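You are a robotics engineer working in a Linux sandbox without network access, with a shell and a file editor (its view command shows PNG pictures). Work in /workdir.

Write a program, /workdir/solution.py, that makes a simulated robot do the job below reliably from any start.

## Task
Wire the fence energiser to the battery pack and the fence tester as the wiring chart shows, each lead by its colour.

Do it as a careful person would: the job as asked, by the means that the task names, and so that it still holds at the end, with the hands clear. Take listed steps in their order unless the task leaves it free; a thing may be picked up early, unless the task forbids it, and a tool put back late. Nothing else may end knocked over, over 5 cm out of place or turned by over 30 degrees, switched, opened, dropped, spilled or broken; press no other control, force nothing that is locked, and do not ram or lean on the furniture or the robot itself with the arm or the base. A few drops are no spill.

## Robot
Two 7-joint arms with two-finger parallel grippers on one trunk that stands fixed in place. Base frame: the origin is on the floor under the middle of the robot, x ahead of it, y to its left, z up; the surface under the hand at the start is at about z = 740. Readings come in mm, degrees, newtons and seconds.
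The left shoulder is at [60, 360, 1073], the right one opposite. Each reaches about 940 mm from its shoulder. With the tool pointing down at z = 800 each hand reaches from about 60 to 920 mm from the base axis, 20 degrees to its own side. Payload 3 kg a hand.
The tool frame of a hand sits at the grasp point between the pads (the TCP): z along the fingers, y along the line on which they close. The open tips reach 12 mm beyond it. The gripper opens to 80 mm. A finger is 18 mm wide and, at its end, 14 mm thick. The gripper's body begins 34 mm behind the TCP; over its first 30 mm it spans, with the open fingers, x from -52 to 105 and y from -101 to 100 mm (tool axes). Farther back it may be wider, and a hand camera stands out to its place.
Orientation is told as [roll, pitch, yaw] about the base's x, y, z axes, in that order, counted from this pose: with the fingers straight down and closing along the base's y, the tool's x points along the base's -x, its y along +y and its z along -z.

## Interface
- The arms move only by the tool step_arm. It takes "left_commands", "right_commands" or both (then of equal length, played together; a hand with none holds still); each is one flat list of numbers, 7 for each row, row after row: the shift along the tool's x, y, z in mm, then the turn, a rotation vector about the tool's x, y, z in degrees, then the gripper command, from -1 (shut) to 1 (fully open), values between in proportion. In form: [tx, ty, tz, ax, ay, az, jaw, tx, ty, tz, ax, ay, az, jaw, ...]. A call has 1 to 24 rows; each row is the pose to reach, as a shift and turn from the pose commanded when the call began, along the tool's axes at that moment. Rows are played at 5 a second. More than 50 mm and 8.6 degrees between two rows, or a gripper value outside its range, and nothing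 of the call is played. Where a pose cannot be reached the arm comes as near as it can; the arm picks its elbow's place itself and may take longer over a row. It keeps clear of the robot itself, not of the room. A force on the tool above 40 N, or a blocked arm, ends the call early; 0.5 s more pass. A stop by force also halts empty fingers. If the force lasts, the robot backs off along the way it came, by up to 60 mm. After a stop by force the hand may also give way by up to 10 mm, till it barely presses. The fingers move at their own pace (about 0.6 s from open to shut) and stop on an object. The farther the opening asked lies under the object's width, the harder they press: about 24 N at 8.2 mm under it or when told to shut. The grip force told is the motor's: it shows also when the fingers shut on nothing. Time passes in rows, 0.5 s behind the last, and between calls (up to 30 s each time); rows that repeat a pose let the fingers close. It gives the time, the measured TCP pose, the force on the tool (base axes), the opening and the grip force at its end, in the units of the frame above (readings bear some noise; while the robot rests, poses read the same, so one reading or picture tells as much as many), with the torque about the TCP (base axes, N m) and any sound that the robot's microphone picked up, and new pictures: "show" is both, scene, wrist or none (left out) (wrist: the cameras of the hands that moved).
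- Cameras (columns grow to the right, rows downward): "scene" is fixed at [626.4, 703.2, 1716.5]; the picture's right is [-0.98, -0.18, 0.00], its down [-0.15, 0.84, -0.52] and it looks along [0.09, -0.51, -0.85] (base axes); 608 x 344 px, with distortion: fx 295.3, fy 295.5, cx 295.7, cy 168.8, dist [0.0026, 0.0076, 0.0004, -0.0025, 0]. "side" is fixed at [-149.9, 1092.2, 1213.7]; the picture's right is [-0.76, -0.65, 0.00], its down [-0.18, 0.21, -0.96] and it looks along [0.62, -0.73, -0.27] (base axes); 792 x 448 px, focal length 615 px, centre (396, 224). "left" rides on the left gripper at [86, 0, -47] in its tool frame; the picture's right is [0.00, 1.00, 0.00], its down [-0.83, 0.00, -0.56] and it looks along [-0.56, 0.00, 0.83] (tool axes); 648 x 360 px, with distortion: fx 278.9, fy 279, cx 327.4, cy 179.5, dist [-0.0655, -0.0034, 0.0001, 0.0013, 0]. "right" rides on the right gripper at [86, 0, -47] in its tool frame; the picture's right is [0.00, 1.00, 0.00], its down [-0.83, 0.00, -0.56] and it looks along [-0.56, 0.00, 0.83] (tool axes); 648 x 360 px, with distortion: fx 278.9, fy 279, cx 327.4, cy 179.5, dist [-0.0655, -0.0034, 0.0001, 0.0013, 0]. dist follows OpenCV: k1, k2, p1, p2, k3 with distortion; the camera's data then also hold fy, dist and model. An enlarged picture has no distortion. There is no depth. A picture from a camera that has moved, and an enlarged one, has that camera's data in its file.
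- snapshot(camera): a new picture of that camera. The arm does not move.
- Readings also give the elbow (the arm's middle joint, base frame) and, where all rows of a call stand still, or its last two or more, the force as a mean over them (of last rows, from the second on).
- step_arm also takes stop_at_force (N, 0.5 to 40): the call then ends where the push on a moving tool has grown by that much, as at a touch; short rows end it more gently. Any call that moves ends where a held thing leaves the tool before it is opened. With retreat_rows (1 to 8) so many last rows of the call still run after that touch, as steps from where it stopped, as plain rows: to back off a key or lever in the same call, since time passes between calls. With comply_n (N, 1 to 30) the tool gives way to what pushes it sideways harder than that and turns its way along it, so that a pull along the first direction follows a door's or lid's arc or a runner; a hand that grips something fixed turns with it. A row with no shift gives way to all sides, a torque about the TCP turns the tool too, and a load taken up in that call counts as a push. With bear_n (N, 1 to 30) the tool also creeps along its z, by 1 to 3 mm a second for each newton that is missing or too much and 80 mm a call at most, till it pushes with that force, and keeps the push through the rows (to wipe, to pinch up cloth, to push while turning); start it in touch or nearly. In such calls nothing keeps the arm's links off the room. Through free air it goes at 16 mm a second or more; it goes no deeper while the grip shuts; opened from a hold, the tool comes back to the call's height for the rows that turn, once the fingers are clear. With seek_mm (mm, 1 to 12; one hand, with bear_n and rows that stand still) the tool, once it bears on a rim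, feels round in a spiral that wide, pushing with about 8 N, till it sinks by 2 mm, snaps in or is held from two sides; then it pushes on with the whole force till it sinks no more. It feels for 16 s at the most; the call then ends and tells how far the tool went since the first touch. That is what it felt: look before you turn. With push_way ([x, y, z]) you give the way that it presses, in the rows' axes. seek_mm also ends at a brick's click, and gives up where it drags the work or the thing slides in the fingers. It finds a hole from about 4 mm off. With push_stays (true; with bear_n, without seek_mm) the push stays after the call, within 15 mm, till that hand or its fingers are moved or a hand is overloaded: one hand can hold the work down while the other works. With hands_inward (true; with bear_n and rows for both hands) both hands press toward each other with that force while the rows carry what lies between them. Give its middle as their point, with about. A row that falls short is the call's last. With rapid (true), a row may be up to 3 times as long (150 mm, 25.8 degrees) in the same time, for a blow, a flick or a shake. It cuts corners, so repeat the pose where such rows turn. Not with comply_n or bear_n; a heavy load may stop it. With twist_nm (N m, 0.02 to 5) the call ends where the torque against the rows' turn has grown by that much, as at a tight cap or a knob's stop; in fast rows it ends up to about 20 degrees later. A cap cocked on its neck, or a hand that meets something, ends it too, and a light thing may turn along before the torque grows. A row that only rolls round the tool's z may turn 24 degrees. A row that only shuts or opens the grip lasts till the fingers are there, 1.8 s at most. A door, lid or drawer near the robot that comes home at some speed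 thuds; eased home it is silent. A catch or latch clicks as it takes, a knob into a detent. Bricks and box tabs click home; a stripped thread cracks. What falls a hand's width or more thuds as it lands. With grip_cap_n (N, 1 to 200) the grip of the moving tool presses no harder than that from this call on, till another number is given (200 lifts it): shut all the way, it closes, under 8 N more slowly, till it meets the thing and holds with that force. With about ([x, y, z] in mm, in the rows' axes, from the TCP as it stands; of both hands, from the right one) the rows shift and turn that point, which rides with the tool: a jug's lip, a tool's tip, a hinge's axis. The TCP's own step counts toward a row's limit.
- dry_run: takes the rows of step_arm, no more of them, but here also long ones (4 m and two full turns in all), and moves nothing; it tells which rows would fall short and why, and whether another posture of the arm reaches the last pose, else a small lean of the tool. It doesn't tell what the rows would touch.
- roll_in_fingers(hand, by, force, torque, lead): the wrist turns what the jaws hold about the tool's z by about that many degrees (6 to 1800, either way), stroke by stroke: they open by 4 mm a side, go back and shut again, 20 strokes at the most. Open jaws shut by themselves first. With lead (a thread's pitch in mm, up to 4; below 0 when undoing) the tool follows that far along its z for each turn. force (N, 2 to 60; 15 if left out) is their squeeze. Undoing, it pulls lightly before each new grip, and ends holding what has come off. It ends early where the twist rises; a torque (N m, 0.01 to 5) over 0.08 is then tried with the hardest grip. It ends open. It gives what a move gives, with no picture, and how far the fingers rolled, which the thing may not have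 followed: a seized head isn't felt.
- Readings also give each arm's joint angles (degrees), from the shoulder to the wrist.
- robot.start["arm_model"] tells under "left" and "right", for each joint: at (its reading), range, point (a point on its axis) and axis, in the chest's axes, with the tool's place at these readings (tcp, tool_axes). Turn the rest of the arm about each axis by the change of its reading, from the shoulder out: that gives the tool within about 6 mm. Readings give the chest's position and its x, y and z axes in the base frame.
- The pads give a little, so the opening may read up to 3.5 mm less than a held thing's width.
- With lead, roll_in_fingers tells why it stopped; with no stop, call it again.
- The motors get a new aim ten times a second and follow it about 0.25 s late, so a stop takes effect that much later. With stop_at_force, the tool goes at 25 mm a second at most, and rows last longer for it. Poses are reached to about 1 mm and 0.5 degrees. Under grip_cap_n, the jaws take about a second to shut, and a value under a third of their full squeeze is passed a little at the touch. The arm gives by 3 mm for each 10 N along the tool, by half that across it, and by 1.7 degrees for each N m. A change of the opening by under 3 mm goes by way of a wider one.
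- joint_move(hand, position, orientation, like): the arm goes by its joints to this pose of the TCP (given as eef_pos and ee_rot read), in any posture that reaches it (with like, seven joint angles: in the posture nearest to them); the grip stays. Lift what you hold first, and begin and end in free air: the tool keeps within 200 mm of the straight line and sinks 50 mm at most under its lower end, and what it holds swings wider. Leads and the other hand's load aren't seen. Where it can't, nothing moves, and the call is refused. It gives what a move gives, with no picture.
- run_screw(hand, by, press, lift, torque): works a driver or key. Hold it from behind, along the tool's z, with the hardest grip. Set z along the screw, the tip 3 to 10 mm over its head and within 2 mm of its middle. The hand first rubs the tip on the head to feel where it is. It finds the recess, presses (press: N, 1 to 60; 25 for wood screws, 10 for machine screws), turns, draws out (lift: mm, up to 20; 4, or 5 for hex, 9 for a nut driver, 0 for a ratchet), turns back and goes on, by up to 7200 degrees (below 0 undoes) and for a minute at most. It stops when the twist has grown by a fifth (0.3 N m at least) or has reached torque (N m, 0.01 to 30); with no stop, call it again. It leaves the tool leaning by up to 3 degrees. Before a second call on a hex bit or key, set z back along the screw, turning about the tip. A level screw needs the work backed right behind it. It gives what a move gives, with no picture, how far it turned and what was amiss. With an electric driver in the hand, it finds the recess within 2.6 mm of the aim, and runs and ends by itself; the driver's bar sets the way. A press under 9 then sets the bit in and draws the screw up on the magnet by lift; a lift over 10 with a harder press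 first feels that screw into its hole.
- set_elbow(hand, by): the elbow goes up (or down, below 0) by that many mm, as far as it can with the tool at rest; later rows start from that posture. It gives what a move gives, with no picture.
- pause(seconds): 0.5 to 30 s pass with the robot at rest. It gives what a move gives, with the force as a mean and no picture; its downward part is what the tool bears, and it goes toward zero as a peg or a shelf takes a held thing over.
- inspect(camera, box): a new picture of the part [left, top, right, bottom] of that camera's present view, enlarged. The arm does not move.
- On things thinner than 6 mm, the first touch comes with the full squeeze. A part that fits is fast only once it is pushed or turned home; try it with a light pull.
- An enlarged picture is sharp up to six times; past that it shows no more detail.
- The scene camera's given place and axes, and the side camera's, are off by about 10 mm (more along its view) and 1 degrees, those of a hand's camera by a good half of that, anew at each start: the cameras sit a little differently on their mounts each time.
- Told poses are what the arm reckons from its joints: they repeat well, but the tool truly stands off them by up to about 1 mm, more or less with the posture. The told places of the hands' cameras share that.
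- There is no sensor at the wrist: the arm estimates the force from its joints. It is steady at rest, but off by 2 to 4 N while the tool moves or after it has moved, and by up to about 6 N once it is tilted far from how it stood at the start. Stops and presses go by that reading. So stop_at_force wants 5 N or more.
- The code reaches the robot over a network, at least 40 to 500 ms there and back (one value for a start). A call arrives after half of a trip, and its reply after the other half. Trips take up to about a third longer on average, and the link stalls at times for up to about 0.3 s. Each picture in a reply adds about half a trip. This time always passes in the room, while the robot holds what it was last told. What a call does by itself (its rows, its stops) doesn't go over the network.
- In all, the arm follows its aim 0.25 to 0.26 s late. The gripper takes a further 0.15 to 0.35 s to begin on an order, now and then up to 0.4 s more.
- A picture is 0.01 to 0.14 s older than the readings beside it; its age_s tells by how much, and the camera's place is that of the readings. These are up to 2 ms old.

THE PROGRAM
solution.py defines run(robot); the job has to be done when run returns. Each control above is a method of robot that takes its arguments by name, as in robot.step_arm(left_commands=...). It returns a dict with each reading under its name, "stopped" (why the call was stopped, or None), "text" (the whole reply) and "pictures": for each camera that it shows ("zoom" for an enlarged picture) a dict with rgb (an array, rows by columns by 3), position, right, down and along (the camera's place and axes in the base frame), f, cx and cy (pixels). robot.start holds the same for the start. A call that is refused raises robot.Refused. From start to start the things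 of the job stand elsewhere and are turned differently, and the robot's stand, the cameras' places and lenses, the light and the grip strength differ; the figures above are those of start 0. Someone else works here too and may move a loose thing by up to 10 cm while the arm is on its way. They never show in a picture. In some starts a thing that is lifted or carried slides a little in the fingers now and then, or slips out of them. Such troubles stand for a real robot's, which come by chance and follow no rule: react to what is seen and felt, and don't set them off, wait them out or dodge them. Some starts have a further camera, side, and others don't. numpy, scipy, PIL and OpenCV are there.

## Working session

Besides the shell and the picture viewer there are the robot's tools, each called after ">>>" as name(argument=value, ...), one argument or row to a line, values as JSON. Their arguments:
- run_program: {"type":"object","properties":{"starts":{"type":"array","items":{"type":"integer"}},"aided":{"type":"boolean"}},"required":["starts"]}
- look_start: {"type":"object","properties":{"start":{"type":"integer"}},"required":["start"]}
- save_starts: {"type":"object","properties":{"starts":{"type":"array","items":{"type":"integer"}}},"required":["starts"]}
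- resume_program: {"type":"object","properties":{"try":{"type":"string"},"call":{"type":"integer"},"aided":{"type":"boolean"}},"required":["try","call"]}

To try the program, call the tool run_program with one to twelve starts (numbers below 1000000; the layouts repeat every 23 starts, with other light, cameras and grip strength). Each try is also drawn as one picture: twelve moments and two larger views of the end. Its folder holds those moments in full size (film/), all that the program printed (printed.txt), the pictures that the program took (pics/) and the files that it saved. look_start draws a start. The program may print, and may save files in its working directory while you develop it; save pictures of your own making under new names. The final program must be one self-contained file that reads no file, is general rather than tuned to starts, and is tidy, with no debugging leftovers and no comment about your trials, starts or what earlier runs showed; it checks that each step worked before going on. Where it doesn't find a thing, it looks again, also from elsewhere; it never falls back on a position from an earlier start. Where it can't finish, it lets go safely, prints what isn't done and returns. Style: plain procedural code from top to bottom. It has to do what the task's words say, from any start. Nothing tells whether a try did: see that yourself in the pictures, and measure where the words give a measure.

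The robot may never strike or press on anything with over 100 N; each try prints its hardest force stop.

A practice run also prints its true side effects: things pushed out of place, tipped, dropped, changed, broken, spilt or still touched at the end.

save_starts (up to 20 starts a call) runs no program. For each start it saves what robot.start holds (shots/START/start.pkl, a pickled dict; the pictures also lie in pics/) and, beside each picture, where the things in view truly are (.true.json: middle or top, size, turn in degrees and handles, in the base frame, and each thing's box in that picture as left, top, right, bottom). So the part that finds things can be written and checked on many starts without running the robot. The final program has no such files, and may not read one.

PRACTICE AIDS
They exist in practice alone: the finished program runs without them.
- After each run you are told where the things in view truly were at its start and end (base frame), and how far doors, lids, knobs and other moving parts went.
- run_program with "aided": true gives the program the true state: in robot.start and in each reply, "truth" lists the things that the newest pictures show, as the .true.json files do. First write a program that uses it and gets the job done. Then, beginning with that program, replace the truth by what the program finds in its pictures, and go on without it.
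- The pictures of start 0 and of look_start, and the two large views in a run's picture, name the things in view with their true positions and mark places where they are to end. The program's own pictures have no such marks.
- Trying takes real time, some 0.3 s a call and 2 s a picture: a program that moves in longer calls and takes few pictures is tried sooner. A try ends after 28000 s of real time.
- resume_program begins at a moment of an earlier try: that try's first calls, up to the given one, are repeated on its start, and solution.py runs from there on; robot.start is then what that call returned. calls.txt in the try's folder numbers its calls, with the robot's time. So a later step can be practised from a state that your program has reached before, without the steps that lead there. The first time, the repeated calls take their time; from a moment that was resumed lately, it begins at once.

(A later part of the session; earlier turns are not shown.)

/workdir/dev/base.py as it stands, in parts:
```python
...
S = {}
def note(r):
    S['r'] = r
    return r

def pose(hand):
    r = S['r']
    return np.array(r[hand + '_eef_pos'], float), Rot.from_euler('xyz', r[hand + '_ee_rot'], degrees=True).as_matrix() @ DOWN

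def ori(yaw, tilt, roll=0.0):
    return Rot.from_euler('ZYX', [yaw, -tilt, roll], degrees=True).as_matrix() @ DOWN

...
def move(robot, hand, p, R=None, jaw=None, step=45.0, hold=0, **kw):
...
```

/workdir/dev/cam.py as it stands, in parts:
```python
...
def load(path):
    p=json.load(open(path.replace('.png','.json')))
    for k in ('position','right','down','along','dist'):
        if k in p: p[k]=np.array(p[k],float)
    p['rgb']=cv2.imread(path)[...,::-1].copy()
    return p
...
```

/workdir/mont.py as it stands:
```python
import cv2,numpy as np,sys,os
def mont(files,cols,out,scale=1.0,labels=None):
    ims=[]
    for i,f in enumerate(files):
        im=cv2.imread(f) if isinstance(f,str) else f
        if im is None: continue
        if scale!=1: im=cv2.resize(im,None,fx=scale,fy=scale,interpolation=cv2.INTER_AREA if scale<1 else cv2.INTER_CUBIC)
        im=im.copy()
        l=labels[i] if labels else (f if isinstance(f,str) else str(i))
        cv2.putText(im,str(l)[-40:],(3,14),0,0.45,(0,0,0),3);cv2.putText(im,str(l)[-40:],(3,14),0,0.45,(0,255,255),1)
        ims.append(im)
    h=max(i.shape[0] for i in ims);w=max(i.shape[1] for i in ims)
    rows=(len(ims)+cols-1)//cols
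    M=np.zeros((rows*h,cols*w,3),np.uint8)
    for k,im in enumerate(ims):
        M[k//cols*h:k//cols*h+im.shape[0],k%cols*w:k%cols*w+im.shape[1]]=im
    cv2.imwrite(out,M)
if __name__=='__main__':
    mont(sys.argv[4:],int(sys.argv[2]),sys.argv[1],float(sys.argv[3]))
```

```bash
cd /workdir; R=runs/006_start5; cut -c1-330 $R/printed.txt | head -40; P=$R/pics; python mont.py v/a.png 3 1 $(ls $P/*.png | grep -v 000_)
```

```text
right t 3.4 to [680 -50 830] at [677.8, -51.1, 835.5] [0.3, -44.3, 88.5] F [-0.2, 0.0, 0.7] w 80.0 0.1 stopped in row 13 (right hand): the force on the tool passed its limit at 40 N (the readings are from after the stop); the commanded pose is now the measured one [-3.0, 44.0, 27.4, 102.0, 47.7, 32.7, -113.2]
left t 6.6 to [680 450 950] at [680.3, 450.7, 950.0] [-0.1, 0.1, -90.2] F [-1.4, 0.6, -0.2] w 40.0 0.0 None [-6.5, 21.1, -2.0, 108.5, 0.7, 50.6, -98.9]
time: 9.1
left_eef_pos: [753.2, 565.8, 835.3]
left_ee_rot: [0.2, 35.0, 169.1]
left_contact_force: [-1.7, 0.5, 0.4]
left_wrist_torque: [0.27, -0.21, 0.12]
left_width: 40.0
left_finger_force: 0.0
left_joint angles: [-67.8, 64.5, 52.2, 99.4, -70.3, 17.1, -172.2]
left_elbow: [235.9, 619.9, 1164.1]
right_eef_pos: [677.7, -51.1, 835.5]
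right_ee_rot: [0.5, -44.4, 88.4]
right_contact_force: [1.2, -0.9, -1.6]
right_wrist_torque: [0.3, -0.06, 0.06]
right_width: 80.0
right_finger_force: 0.0
right_joint angles: [-3.0, 44.0, 27.3, 101.9, 47.5, 32.9, -113.0]
right_elbow: [334.0, -336.0, 1249.0]
chest position: [-0.0, 0.0, 1072.9]
chest axes: [[1.0, 0.0003, 0.0], [-0.0003, 1.0, -0.0001], [0.0, 0.0001, 1.0]]
stops so far: 1, the hardest at 40 N
left t 9.9 to [753.2 565.7 795.5] at [753.4, 566.3, 796.2] [-0.2, 35.0, 168.9] F [-2.0, 0.9, 0.2] w 40.0 0.1 None [-64.7, 67.5, 47.9, 96.5, -72.9, 14.0, -170.8]
left t 11.4 to [753.2 565.7 755.5] at [753.4, 566.0, 786.9] [-0.7, 34.9, 168.8] F [-2.3, 0.8, 1.3] w 40.0 0.1 stopped in row 1 (left hand): the force on the tool changed by as much as was asked; the commanded pose now lies on the row's line, as far along as the tool got [-63.5, 67.8, 46.4, 95.7, -73.8, 13.0, -169.5]
left t 13.3 to [753.2 565.7 750.5] at [753.3, 565.8, 784.5] [-0.9, 34.8, 169.0] F [-0.9, 0.3, -0.6] w 40.0 0.1 stopped in row 6 (left hand): the force on the tool changed by as much as was asked; the commanded pose now lies on the row's line, as far along as the tool got [-63.0, 67.7, 45.8, 95.5, -74.1, 12.7, -168.8]
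left t 14.5 to [753.2 565.7 755.5] at [753.3, 564.1, 755.3] [0.2, 35.0, 168.4] F [-1.6, 0.3, 0.2] w 40.0 0.0 stopped in row 1 (left hand): the force on the tool passed its limit at 40 N (the readings are from after the stop); the commanded pose is now the measured one [-62.1, 71.7, 44.8, 93.0, -73.9, 11.5, -171.6]
left t 15.8 to [753.2 565.7 755.5] at [752.5, 565.6, 755.3] [0.2, 35.0, 169.0] F [-2.5, -0.5, 0.9] w 11.8 22.0 None [-62.0, 71.4, 44.4, 93.0, -74.1, 11.2, -170.7]
left t 16.8 to [753.2 565.7 815.5] at [753.3, 565.3, 814.9] [-0.3, 34.7, 168.8] F [-0.8, 0.8, -1.6] w 11.8 22.1 None [-65.4, 65.0, 48.9, 98.2, -70.3, 14.9, -171.9]
     {'name': 'black lead', 'centre': [642.0, 553.0, 761.0], 'corners': [[725.0, 501.0, 746.0], [737.0, 568.0, 807.0], [584.0, 593.0, 752.0], [571.0, 542.0, 742.0]], 'top_z': 807.0}
     {'name': 'black plug', 'centre': [762.0, 563.0, 807.0], 'size': [13.0, 13.0, 54.0], 'yaw': -101.0, 'tilt': 90, 'foot_top_z': [800.0, 814.0]}
     {'name': 'black plug', 'centre': [749.0, 496.0, 746.0], 'size': [13.0, 13.0, 54.0], 'yaw': -101.0, 'tilt': 90, 'foot_top_z': [739.0, 754.0]}
     {'name': 'fence energiser', 'centre': [795.0, 100.0, 800.0], 'size': [210.0, 100.0, 120.0], 'yaw': -90.0, 'tilt': 0, 'foot_top_z': [740.0, 860.0]}
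left t 20.6 to [660 255 820] at [661.4, 254.7, 820.5] [0.0, 35.3, 180.0] F [-1.1, -0.4, 0.4] w 11.8 22.1 None [-43.0, 46.0, 49.5, 120.1, -116.9, 27.6, -83.7]
     {'name': 'black lead', 'centre': [610.0, 375.0, 769.0], 'corners': [[645.0, 255.0, 812.0], [724.0, 467.0, 747.0], [574.0, 420.0, 746.0], [586.0, 297.0, 790.0]], 'top_z': 812.0}
     {'name': 'black plug', 'centre': [670.0, 255.0, 812.0], 'size': [13.0, 13.0, 54.0], 'yaw': -90.0, 'tilt': 90, 'foot_top_z': [805.0, 819.0]}
     {'name': 'black plug', 'centre': [747.0, 477.0, 747.0], 'size': [13.0, 13.0, 54.0], 'yaw': 114.0, 'tilt': 90, 'foot_top_z': [738.0, 755.0]}
     {'name': 'battery pack', 'centre': [793.0, 282.0, 811.0], 'size': [120.0, 100.0, 143.0], 'yaw': -91.0, 'tilt': 0, 'foot_top_z': [740.0, 883.0]}
     {'name': 'fence energiser', 'centre': [795.0, 100.0, 800.0], 'size': [210.0, 100.0, 120.0], 'yaw': -90.0, 'tilt': 0, 'foot_top_z': [740.0, 860.0]}
left t 22.2 to [700 255 789] at [699.4, 255.7, 789.1] [0.0, 34.9, -179.9] F [-1.4, 0.7, 1.3] w 11.8 21.9 None [-38.2, 53.5, 45.7, 110.9, -116.2, 27.6, -87.7]
left t 23.4 to [705 255 789] at [705.3, 254.8, 789.1] [0.0, 34.9, -180.0] F [-1.2, 0.6, 1.1] w 11.8 22.3 None [-37.6, 54.1, 45.5, 109.8, -115.3, 27.5, -88.7]
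```

View /workdir/v/a.png

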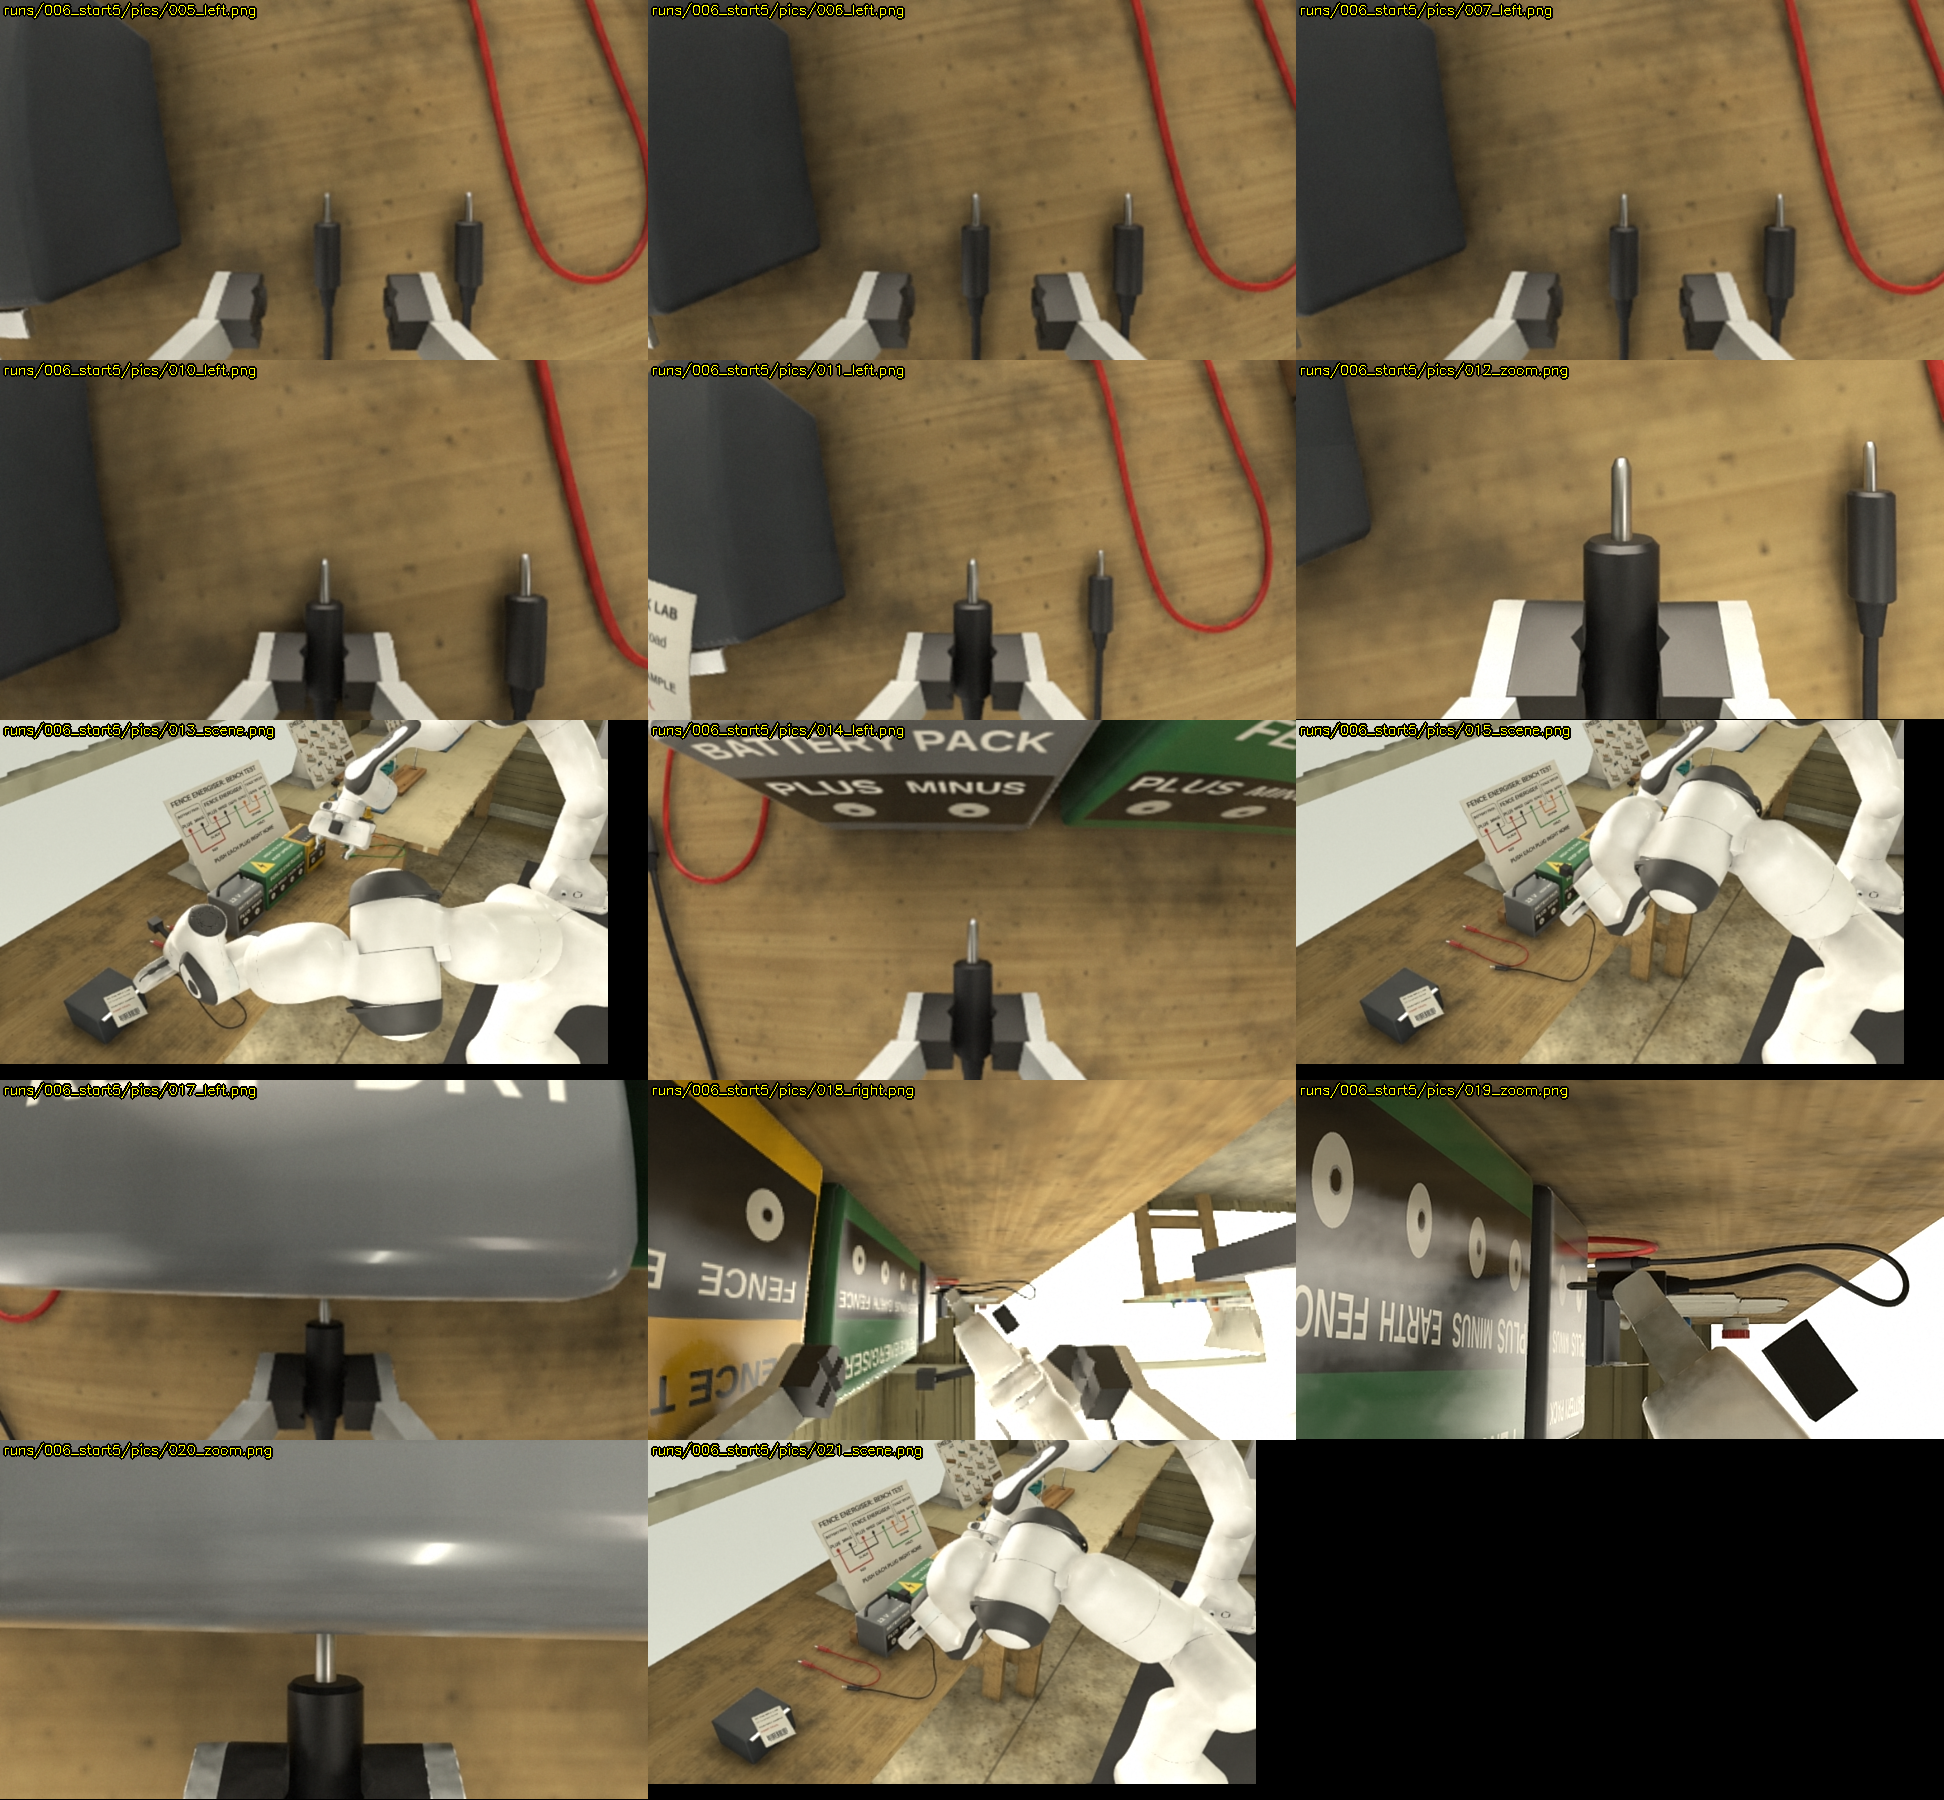

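```bash
cd /workdir; cat > dev/e4.py <<'E'
FLIP=np.diag([-1.,-1,1])
def plugs(r,name):
    return [t for t in r['truth'] if t['name'].startswith(name)]
def show(robot,name='black'):
    r=robot.inspect(camera='right',box=[250,180,350,240])
    for t in plugs(r,name+' plug')+plugs(r,'batt'): print('    ',t)
def run(robot):
    note(robot.start)
    S['leftjaw']=0
    R=ori(0,35)@FLIP
    for x in range(706,716,2):
        r=move(robot,'left',[x,257.5,788.5],R,step=25,hold=2)
        print(r['left_wrist_torque'], r.get('sound'))
    show(robot)
    move(robot,'left',[703,255,788.5],R,step=25,hold=2)
    p,R1=pose('left')
    r=note(robot.step_arm(left_commands=[0,0,0,0,0,0,-1]*4,bear_n=15,seek_mm=5,push_way=list(map(float,R1.T@[1,0,0]))))
    print(r['text'])
    show(robot)
    p,R1=pose('left')
    for d in (0,1,2,3,2,1,0,-1,-2,-3,-4,-6,-8,-10,-12,-14,-16,-12,-10,-8,-6,-4,-2,0,1,2,3):
        r=move(robot,'left',p+[d,0,0],R,step=25,hold=2)
        print([k for k in r if not k.startswith(('left','right','chest'))])
    show(robot)
    r=move(robot,'left',p,R,jaw=25,hold=2)
    r=move(robot,'left',p+[-20,0,60],R,show='wrist')
    show(robot)
E
cat dev/base.py dev/e4.py > solution.py
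```

```text
(no output)
```

>>> resume_program(
  try="runs/006_start5",
  call=19,
  aided=true,
)

```text
start 5: the program ran to its end; ended at 72 s after 40 calls; force stops 2, the hardest at 40 N; side effects: none; picture: runs/007_start5/film.png
truly, at the start (base frame, mm): red lead middle [793.0, 427.0, 743.0]; red plug middle [908.0, 473.0, 746.0], turned -84.0 degrees; red plug middle [915.0, 406.0, 746.0], turned -84.0 degrees; black lead middle [639.0, 552.0, 743.0]; black plug middle [762.0, 564.0, 746.0], turned -101.0 degrees; black plug middle [749.0, 497.0, 746.0], turned -101.0 degrees; green lead middle [600.0, -282.0, 744.0]; green plug middle [685.0, -189.0, 746.0], turned -55.0 degrees; green plug middle [714.0, -244.0, 747.0], turned -60.0 degrees; orange lead middle [687.0, -323.0, 743.0]; orange plug middle [798.0, -268.0, 746.0], turned -80.0 degrees; orange plug middle [810.0, -335.0, 746.0], turned -79.0 degrees; battery pack middle [793.0, 282.0, 811.0], turned -91.0 degrees; fence tester middle [795.0, -80.0, 795.0], turned -90.0 degrees; fence energiser middle [795.0, 100.0, 800.0], turned -90.0 degrees
truly, at the end (base frame, mm): red lead middle [793.0, 427.0, 743.0]; red plug middle [908.0, 473.0, 746.0], turned -84.0 degrees; red plug middle [915.0, 406.0, 746.0], turned -84.0 degrees; black lead middle [636.0, 367.0, 763.0]; black plug middle [732.0, 255.0, 780.0], turned -90.0 degrees; black plug middle [746.0, 478.0, 747.0], turned 117.0 degrees; green lead middle [600.0, -282.0, 744.0]; green plug middle [685.0, -189.0, 746.0], turned -55.0 degrees; green plug middle [714.0, -244.0, 747.0], turned -60.0 degrees; orange lead middle [687.0, -323.0, 743.0]; orange plug middle [798.0, -268.0, 746.0], turned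 -80.0 degrees; orange plug middle [810.0, -335.0, 746.0], turned -79.0 degrees; battery pack middle [795.0, 281.0, 811.0], turned -90.0 degrees; fence tester middle [795.0, -80.0, 795.0], turned -90.0 degrees; fence energiser middle [795.0, 100.0, 800.0], turned -90.0 degrees; wiring chart middle [1020.0, 9.0, 873.0], turned -94.0 degrees
w 11.8 22.0 None [-36.7, 55.1, 44.9, 107.5, -113.6, 27.2, -90.9]
['stopped', 'text', 'time', 'stops so far', 'truth', 'pictures']
left t 64.6 to [720.  256.5 788.4] at [719.6, 255.6, 788.8] [0.4, 34.8, -179.7] F [-9.7, 1.5, -2.4] w 11.8 21.8 None [-36.6, 55.5, 44.8, 106.9, -113.0, 26.9, -91.5]
['stopped', 'text', 'time', 'stops so far', 'truth', 'pictures']
left t 65.8 to [722.  256.5 788.4] at [721.8, 255.6, 788.6] [-0.1, 35.1, 179.7] F [-9.0, -0.3, -2.1] w 11.8 22.4 None [-36.3, 55.6, 44.7, 106.5, -113.4, 27.0, -91.5]
['stopped', 'text', 'time', 'heard', 'stops so far', 'truth', 'pictures']
left t 67.0 to [723.  256.5 788.4] at [722.6, 255.8, 788.5] [-0.1, 35.1, 179.5] F [-9.1, -2.3, -2.0] w 11.8 21.7 None [-36.2, 55.7, 44.6, 106.3, -113.3, 26.7, -91.9]
['stopped', 'text', 'time', 'stops so far', 'truth', 'pictures']
left t 68.2 to [724.  256.5 788.4] at [722.7, 255.7, 788.7] [0.1, 34.8, -179.7] F [-12.9, -2.5, -1.9] w 11.8 22.2 None [-36.1, 55.6, 44.6, 106.2, -112.4, 27.0, -92.0]
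['stopped', 'text', 'time', 'stops so far', 'truth', 'pictures']
left t 69.4 to [725.  256.5 788.4] at [723.5, 255.4, 788.5] [0.6, 35.1, -179.8] F [-18.0, -2.7, 1.2] w 11.8 22.1 None [-36.2, 55.9, 44.6, 106.0, -113.0, 26.4, -91.8]
['stopped', 'text', 'time', 'stops so far', 'truth', 'pictures']
     {'name': 'black plug', 'centre': [732.0, 255.0, 780.0], 'size': [13.0, 13.0, 54.0], 'yaw': -90.0, 'tilt': 90, 'foot_top_z': [773.0, 787.0]}
     {'name': 'black plug', 'centre': [746.0, 478.0, 747.0], 'size': [13.0, 13.0, 54.0], 'yaw': 117.0, 'tilt': 90, 'foot_top_z': [738.0, 755.0]}
     {'name': 'battery pack', 'centre': [795.0, 281.0, 811.0], 'size': [120.0, 100.0, 143.0], 'yaw': -90.0, 'tilt': 0, 'foot_top_z': [740.0, 883.0]}
left t 70.7 to [722.  256.5 788.4] at [727.7, 260.5, 788.7] [-0.4, 35.5, -179.7] F [-1.5, 0.1, -0.1] w 24.8 0.0 None [-36.0, 55.8, 44.3, 105.5, -113.4, 27.1, -91.3]
left t 71.7 to [702.  256.5 848.4] at [701.9, 256.5, 848.3] [-0.1, 35.1, 180.0] F [-0.7, 1.7, 0.7] w 24.8 0.0 None [-40.9, 46.0, 48.9, 114.3, -106.4, 26.3, -94.0]
     {'name': 'black plug', 'centre': [732.0, 255.0, 780.0], 'size': [13.0, 13.0, 54.0], 'yaw': -90.0, 'tilt': 90, 'foot_top_z': [773.0, 787.0]}
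     {'name': 'black plug', 'centre': [746.0, 478.0, 747.0], 'size': [13.0, 13.0, 54.0], 'yaw': 117.0, 'tilt': 90, 'foot_top_z': [738.0, 755.0]}
     {'name': 'battery pack', 'centre': [795.0, 281.0, 811.0], 'size': [120.0, 100.0, 143.0], 'yaw': -90.0, 'tilt': 0, 'foot_top_z': [740.0, 883.0]}
```

```bash
cd /workdir; R=runs/007_start5; grep -v "^\['stopped', 'text', 'time', 'stops" $R/printed.txt | grep -v ^right| sed 's/None \[.*//' | cut -c1-250 ; P=$R/pics; ls $P | tail -14; python mont.py v/a.png 3 1 $(ls $P/*.png | tail -5)
```

```text
left t 25.3 to [706.  257.5 788.5] at [706.0, 257.6, 788.0] [0.0, 34.9, -180.0] F [-1.0, 0.7, 1.1] w 11.8 22.4 
[0.18, -0.13, 0.25] None
left t 26.5 to [708.  257.5 788.5] at [708.3, 257.8, 789.2] [0.1, 35.3, -179.9] F [-1.6, 0.4, -0.1] w 11.8 21.7 
[0.09, -0.2, 0.2] None
left t 27.7 to [710.  257.5 788.5] at [709.7, 257.0, 788.3] [0.1, 35.4, -179.9] F [-1.4, -0.1, 0.1] w 11.8 21.7 
[0.06, -0.19, 0.31] None
left t 28.9 to [712.  257.5 788.5] at [711.7, 257.2, 788.4] [-0.1, 34.6, 179.8] F [-2.5, -1.7, -0.5] w 11.8 22.1 
[0.26, -0.08, 0.17] None
left t 30.1 to [714.  257.5 788.5] at [713.8, 257.2, 788.6] [-0.1, 34.6, 179.8] F [-3.7, -1.5, -0.3] w 11.8 22.3 
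[0.12, -0.11, -0.02] None
     {'name': 'black plug', 'centre': [722.0, 257.0, 780.0], 'size': [13.0, 13.0, 54.0], 'yaw': -90.0, 'tilt': 90, 'foot_top_z': [773.0, 787.0]}
     {'name': 'black plug', 'centre': [747.0, 477.0, 747.0], 'size': [13.0, 13.0, 54.0], 'yaw': 114.0, 'tilt': 90, 'foot_top_z': [738.0, 755.0]}
     {'name': 'battery pack', 'centre': [793.0, 282.0, 811.0], 'size': [120.0, 100.0, 143.0], 'yaw': -91.0, 'tilt': 0, 'foot_top_z': [740.0, 883.0]}
left t 31.5 to [703.  255.  788.5] at [703.7, 255.6, 788.4] [0.1, 35.3, -179.6] F [-0.4, 0.7, -0.7] w 11.8 22.0 
time: 36.6
left_eef_pos: [722.0, 256.5, 788.4]
left_ee_rot: [-0.3, 34.4, -179.8]
left_contact_force: [-0.5, -0.4, -1.0]
left_mean force: [-6.39, 2.27, 0.75]
left_wrist_torque: [0.21, -0.1, 0.04]
left_width: 11.8
left_finger_force: 21.2
left_joint angles: [-36.4, 55.6, 45.0, 106.6, -111.8, 27.6, -92.6]
left_elbow: [331.3, 488.0, 1203.0]
left joints allow a turn about the tool's z of: [210.0, -230.0]
the left tool went since the first touch: [6.8, -0.1, 0.3]
chest position: [0.2, -0.1, 1072.9]
chest axes: [[1.0, 0.0, -0.0002], [0.0, 1.0, 0.0], [0.0002, 0.0, 1.0]]
heard: snap
stops so far: 2, the hardest at 40 N
stopped in row 4 (left hand): it sank and bears again, or is held from two sides; the commanded pose is now the measured one
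     {'name': 'black plug', 'centre': [730.0, 256.0, 780.0], 'size': [13.0, 13.0, 54.0], 'yaw': -90.0, 'tilt': 90, 'foot_top_z': [773.0, 787.0]}
     {'name': 'black plug', 'centre': [747.0, 478.0, 747.0], 'size': [13.0, 13.0, 54.0], 'yaw': 115.0, 'tilt': 90, 'foot_top_z': [738.0, 755.0]}
     {'name': 'battery pack', 'centre': [794.0, 282.0, 811.0], 'size': [120.0, 100.0, 143.0], 'yaw': -91.0, 'tilt': 0, 'foot_top_z': [740.0, 883.0]}
left t 37.9 to [722.  256.5 788.4] at [721.9, 256.5, 788.1] [-0.1, 35.1, -179.7] F [-1.0, -0.2, -0.5] w 11.8 21.6 
left t 39.1 to [723.  256.5 788.4] at [722.0, 256.8, 788.2] [-0.1, 34.8, 179.8] F [-5.2, 0.9, -1.2] w 11.8 21.3 
left t 40.3 to [724.  256.5 788.4] at [722.0, 256.7, 788.2] [-0.1, 34.7, 179.8] F [-9.2, 2.0, -0.9] w 11.8 21.8 
left t 41.5 to [725.  256.5 788.4] at [723.6, 255.3, 788.2] [0.1, 34.9, 180.0] F [-13.7, 1.6, -0.4] w 11.8 21.8 
left t 42.7 to [724.  256.5 788.4] at [723.6, 255.4, 788.2] [0.2, 34.9, 179.9] F [-13.5, 0.1, -0.7] w 11.8 22.2 
left t 43.9 to [723.  256.5 788.4] at [723.6, 255.3, 788.2] [0.1, 34.9, -180.0] F [-11.4, -1.6, -1.1] w 11.8 21.9 
left t 45.1 to [722.  256.5 788.4] at [723.6, 255.5, 788.2] [0.2, 35.0, 179.9] F [-7.6, -4.8, -1.9] w 11.8 21.7 
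left t 46.3 to [721.  256.5 788.4] at [723.3, 256.2, 788.7] [0.1, 35.7, 179.8] F [0.7, -6.8, -3.3] w 11.8 22.0 
left t 47.5 to [720.  256.5 788.4] at [721.7, 257.8, 789.7] [-0.1, 35.2, -179.8] F [6.5, -6.0, -2.8] w 12.0 21.6 
left t 48.7 to [719.  256.5 788.4] at [720.1, 257.8, 789.3] [-0.2, 35.3, -179.7] F [8.3, -4.4, -0.5] w 12.0 22.0 
left t 49.9 to [718.  256.5 788.4] at [716.5, 257.7, 789.1] [0.0, 35.0, -179.9] F [3.0, -0.4, 1.7] w 11.8 22.5 
left t 51.1 to [716.  256.5 788.4] at [716.3, 257.2, 788.7] [0.0, 35.0, -179.8] F [2.2, 1.3, 1.9] w 11.8 22.4 
left t 52.4 to [714.  256.5 788.4] at [714.2, 256.9, 788.2] [-0.3, 34.7, 179.7] F [1.7, 1.0, 2.5] w 11.8 22.3 
left t 53.6 to [712.  256.5 788.4] at [710.7, 257.1, 787.7] [0.2, 35.1, -180.0] F [-1.1, 2.8, 2.7] w 11.8 22.2 
['stopped', 'text', 'time', 'heard', 'stops so far', 'truth', 'pictures']
left t 55.0 to [710.  256.5 788.4] at [708.3, 255.2, 787.0] [0.2, 34.9, -180.0] F [-2.2, 0.5, 0.0] w 11.8 21.8 
left t 56.2 to [708.  256.5 788.4] at [709.3, 256.5, 788.4] [0.2, 34.9, -179.9] F [-1.6, 1.0, -0.3] w 11.8 22.0 
left t 57.4 to [706.  256.5 788.4] at [705.7, 256.6, 788.9] [-0.3, 34.6, 179.8] F [-0.6, 0.5, -0.2] w 11.8 22.1 
left t 58.6 to [710.  256.5 788.4] at [710.2, 256.9, 787.9] [-0.2, 35.3, 179.9] F [-1.9, -0.1, -1.3] w 11.8 22.0 
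left t 59.8 to [712.  256.5 788.4] at [711.6, 256.6, 788.1] [-0.2, 34.9, -180.0] F [-3.5, 1.8, -2.8] w 11.8 22.1 
left t 61.0 to [714.  256.5 788.4] at [713.7, 256.7, 788.2] [0.3, 34.9, -179.6] F [-4.5, 1.3, -3.1] w 11.8 22.2 
left t 62.2 to [716.  256.5 788.4] at [715.7, 256.7, 787.9] [-0.1, 35.0, 179.9] F [-6.0, 2.6, -2.9] w 11.8 21.6 
left t 63.4 to [718.  256.5 788.4] at [716.9, 256.4, 788.3] [-0.2, 34.9, 179.9] F [-8.7, 3.1, -3.8] w 11.8 22.0 
left t 64.6 to [720.  256.5 788.4] at [719.6, 255.6, 788.8] [0.4, 34.8, -179.7] F [-9.7, 1.5, -2.4] w 11.8 21.8 
left t 65.8 to [722.  256.5 788.4] at [721.8, 255.6, 788.6] [-0.1, 35.1, 179.7] F [-9.0, -0.3, -2.1] w 11.8 22.4 
['stopped', 'text', 'time', 'heard', 'stops so far', 'truth', 'pictures']
left t 67.0 to [723.  256.5 788.4] at [722.6, 255.8, 788.5] [-0.1, 35.1, 179.5] F [-9.1, -2.3, -2.0] w 11.8 21.7 
left t 68.2 to [724.  256.5 788.4] at [722.7, 255.7, 788.7] [0.1, 34.8, -179.7] F [-12.9, -2.5, -1.9] w 11.8 22.2 
left t 69.4 to [725.  256.5 788.4] at [723.5, 255.4, 788.5] [0.6, 35.1, -179.8] F [-18.0, -2.7, 1.2] w 11.8 22.1 
     {'name': 'black plug', 'centre': [732.0, 255.0, 780.0], 'size': [13.0, 13.0, 54.0], 'yaw': -90.0, 'tilt': 90, 'foot_top_z': [773.0, 787.0]}
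     {'name': 'black plug', 'centre': [746.0, 478.0, 747.0], 'size': [13.0, 13.0, 54.0], 'yaw': 117.0, 'tilt': 90, 'foot_top_z': [738.0, 755.0]}
     {'name': 'battery pack', 'centre': [795.0, 281.0, 811.0], 'size': [120.0, 100.0, 143.0], 'yaw': -90.0, 'tilt': 0, 'foot_top_z': [740.0, 883.0]}
left t 70.7 to [722.  256.5 788.4] at [727.7, 260.5, 788.7] [-0.4, 35.5, -179.7] F [-1.5, 0.1, -0.1] w 24.8 0.0 
left t 71.7 to [702.  256.5 848.4] at [701.9, 256.5, 848.3] [-0.1, 35.1, 180.0] F [-0.7, 1.7, 0.7] w 24.8 0.0 
     {'name': 'black plug', 'centre': [732.0, 255.0, 780.0], 'size': [13.0, 13.0, 54.0], 'yaw': -90.0, 'tilt': 90, 'foot_top_z': [773.0, 787.0]}
     {'name': 'black plug', 'centre': [746.0, 478.0, 747.0], 'size': [13.0, 13.0, 54.0], 'yaw': 117.0, 'tilt': 90, 'foot_top_z': [738.0, 755.0]}
     {'name': 'battery pack', 'centre': [795.0, 281.0, 811.0], 'size': [120.0, 100.0, 143.0], 'yaw': -90.0, 'tilt': 0, 'foot_top_z': [740.0, 883.0]}
023_scene.json
023_scene.png
030_zoom.json
030_zoom.png
034_zoom.json
034_zoom.png
067_zoom.json
067_zoom.png
069_left.json
069_left.png
070_zoom.json
070_zoom.png
```

View /workdir/v/a.png

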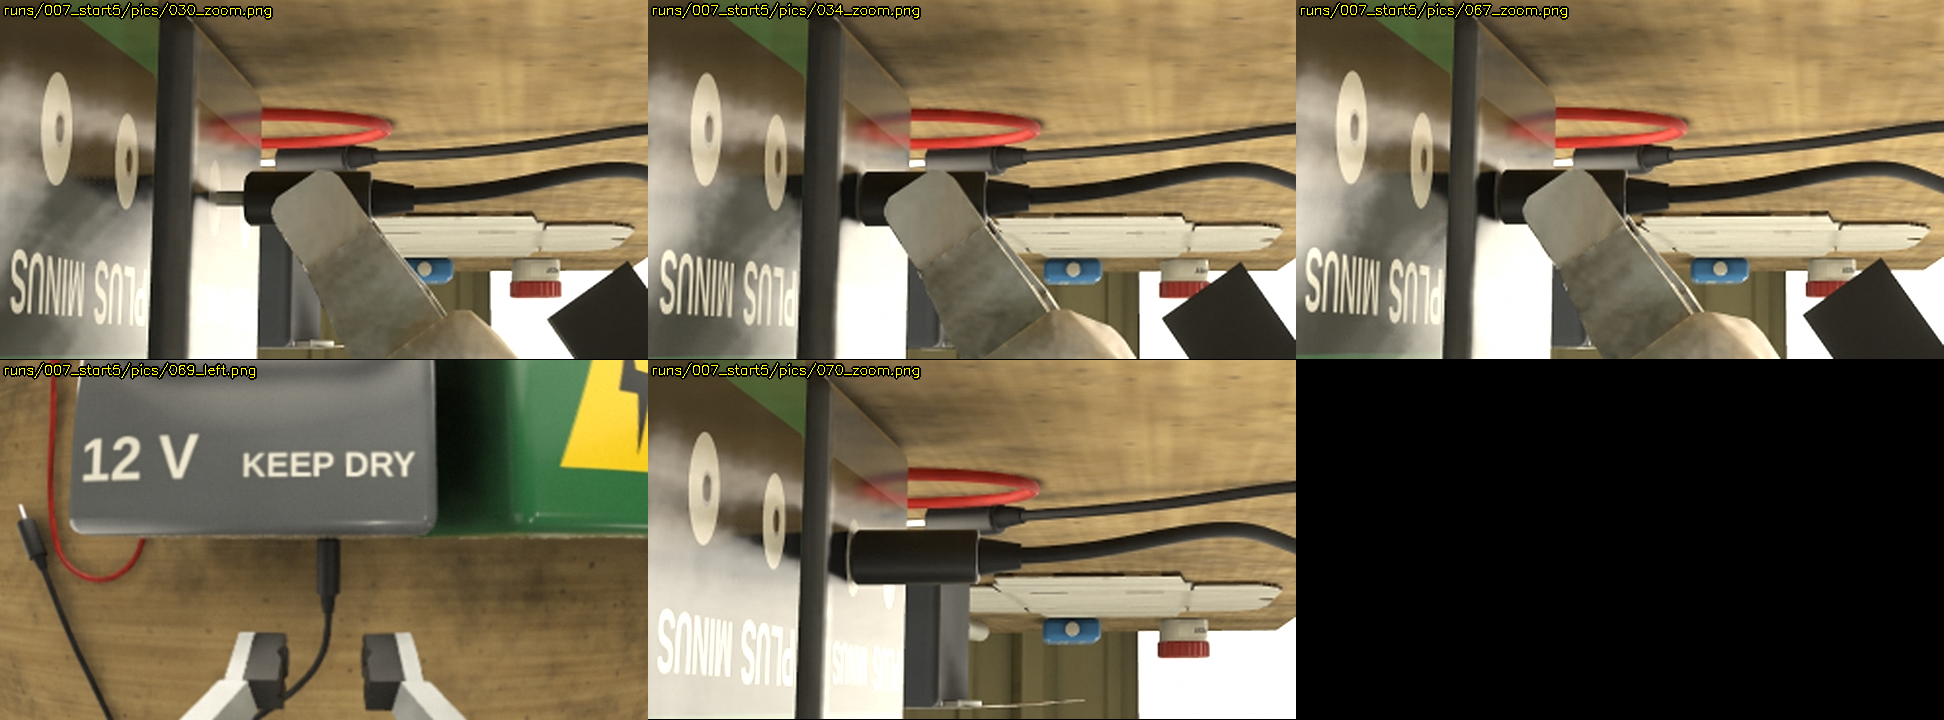

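```bash
cd /workdir; cat > dev/kin.py <<'E'
import pickle,numpy as np,math,json,glob
from scipy.spatial.transform import Rotation as Rot
np.set_printoptions(precision=1,suppress=True,linewidth=200)
d=pickle.load(open('shots/0/start.pkl','rb'))
def fk(m,q):
    R=np.eye(3);t=np.zeros(3);ax=[];pt=[]
    for a,p,q0,qi in zip(m['axis'],m['point'],m['at'],q):
        a=np.array(a)/np.linalg.norm(a);p=np.array(p)
        ax.append(R@a);pt.append(R@p+t)
        r=Rot.from_rotvec(a*(qi-q0),degrees=True).as_matrix()
        t=R@(p-r@p)+t;R=R@r
    return R@m['tcp']+t,R@np.array(m['tool_axes']).T,np.array(ax),np.array(pt)
if __name__=='__main__':
  for h in ('left','right'):
    m=d['arm_model'][h]
    p,R,ax,pt=fk(m,np.zeros(7)); print(h,p,R,ax,pt,sep='\n')
  print(fk(d['arm_model']['left'],[-37.6, 54.1, 45.5, 109.8, -115.3, 27.5, -88.7]))
  for s in (22,18,21,6):
    th={}
    for f in sorted(glob.glob(f'/workdir/shots/{s}/pics/*.true.json')):
        for t in json.load(open(f))['things']:
            if 'red lead' in t['name']: th[t['name']]=t
    print(s,th)
E
python dev/kin.py;  python mont.py v/c.png 2 1.2 shots/22/pics/*.png
```

```text
left
[-27.8 360.1 907. ]
[[ 1.  0. -0.]
 [-0.  1.  0.]
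 [ 0. -0.  1.]]
[[ 0.  0. -1.]
 [ 0.  1.  0.]
 [-0.  0. -1.]
 [ 0.  1. -0.]
 [-0. -0. -1.]
 [ 0.  1. -0.]
 [ 0. -0. -1.]]
[[ 60.  360.    0. ]
 [ 60.  360.    0. ]
 [ 60.  360.  316. ]
 [142.6 360.  316. ]
 [ 60.2 360.  700. ]
 [ 60.2 360.  700. ]
 [-27.9 360.  807. ]]
right
[ -28. -360.  907.]
[[ 1. -0. -0.]
 [ 0.  1. -0.]
 [ 0.  0.  1.]]
[[ 0.  0.  1.]
 [ 0.  1.  0.]
 [-0. -0.  1.]
 [-0.  1.  0.]
 [-0. -0.  1.]
 [ 0.  1. -0.]
 [-0. -0.  1.]]
[[  60.  -360.     0. ]
 [  60.  -360.     0. ]
 [  60.  -360.   316. ]
 [ 142.5 -360.   316. ]
 [  60.  -360.   700. ]
 [  60.  -360.   700. ]
 [ -28.1 -360.1  807. ]]
(array([ 704.8,  253.4, -284.1]), array([[ 0.8, -0. ,  0.6],
       [ 0. , -1. , -0. ],
       [ 0.6,  0. , -0.8]]), array([[ 0. ,  0. , -1. ],
       [-0.6,  0.8,  0. ],
       [-0.6, -0.5, -0.6],
       [-0.1,  0.8, -0.6],
       [-0.5,  0.5,  0.7],
       [ 0.8, -0. ,  0.6],
       [-0.6,  0. ,  0.8]]), array([[  60. ,  360. ,    0. ],
       [  60. ,  360. ,    0. ],
       [ 262.8,  516.1,  185.3],
       [ 325.6,  490.2,  138.4],
       [ 588. ,  341.9, -113.3],
       [ 588. ,  341.9, -113.3],
       [ 647.5,  253.6, -202.1]]))
22 {'red lead': {'name': 'red lead', 'centre': [815.0, 389.0, 743.0], 'corners': [[896.0, 320.0, 746.0], [895.0, 388.0, 746.0], [754.0, 435.0, 742.0], [740.0, 398.0, 742.0]], 'top_z': 746.0, 'box': [261, 100, 324, 145]}}
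18 {'red lead': {'name': 'red lead', 'centre': [816.0, 394.0, 743.0], 'corners': [[899.0, 338.0, 746.0], [915.0, 401.0, 746.0], [759.0, 436.0, 742.0], [743.0, 387.0, 742.0]], 'top_z': 746.0, 'box': [302, 297, 365, 338]}}
21 {'red lead': {'name': 'red lead', 'centre': [621.0, 404.0, 743.0], 'corners': [[555.0, 371.0, 742.0], [718.0, 382.0, 746.0], [710.0, 449.0, 746.0], [552.0, 423.0, 742.0]], 'top_z': 746.0, 'box': [209, 194, 297, 226]}}
6 {'red lead': {'name': 'red lead', 'centre': [786.0, 408.0, 743.0], 'corners': [[725.0, 366.0, 742.0], [885.0, 400.0, 746.0], [867.0, 465.0, 746.0], [715.0, 417.0, 742.0]], 'top_z': 746.0, 'box': [434, 135, 491, 159]}}
```

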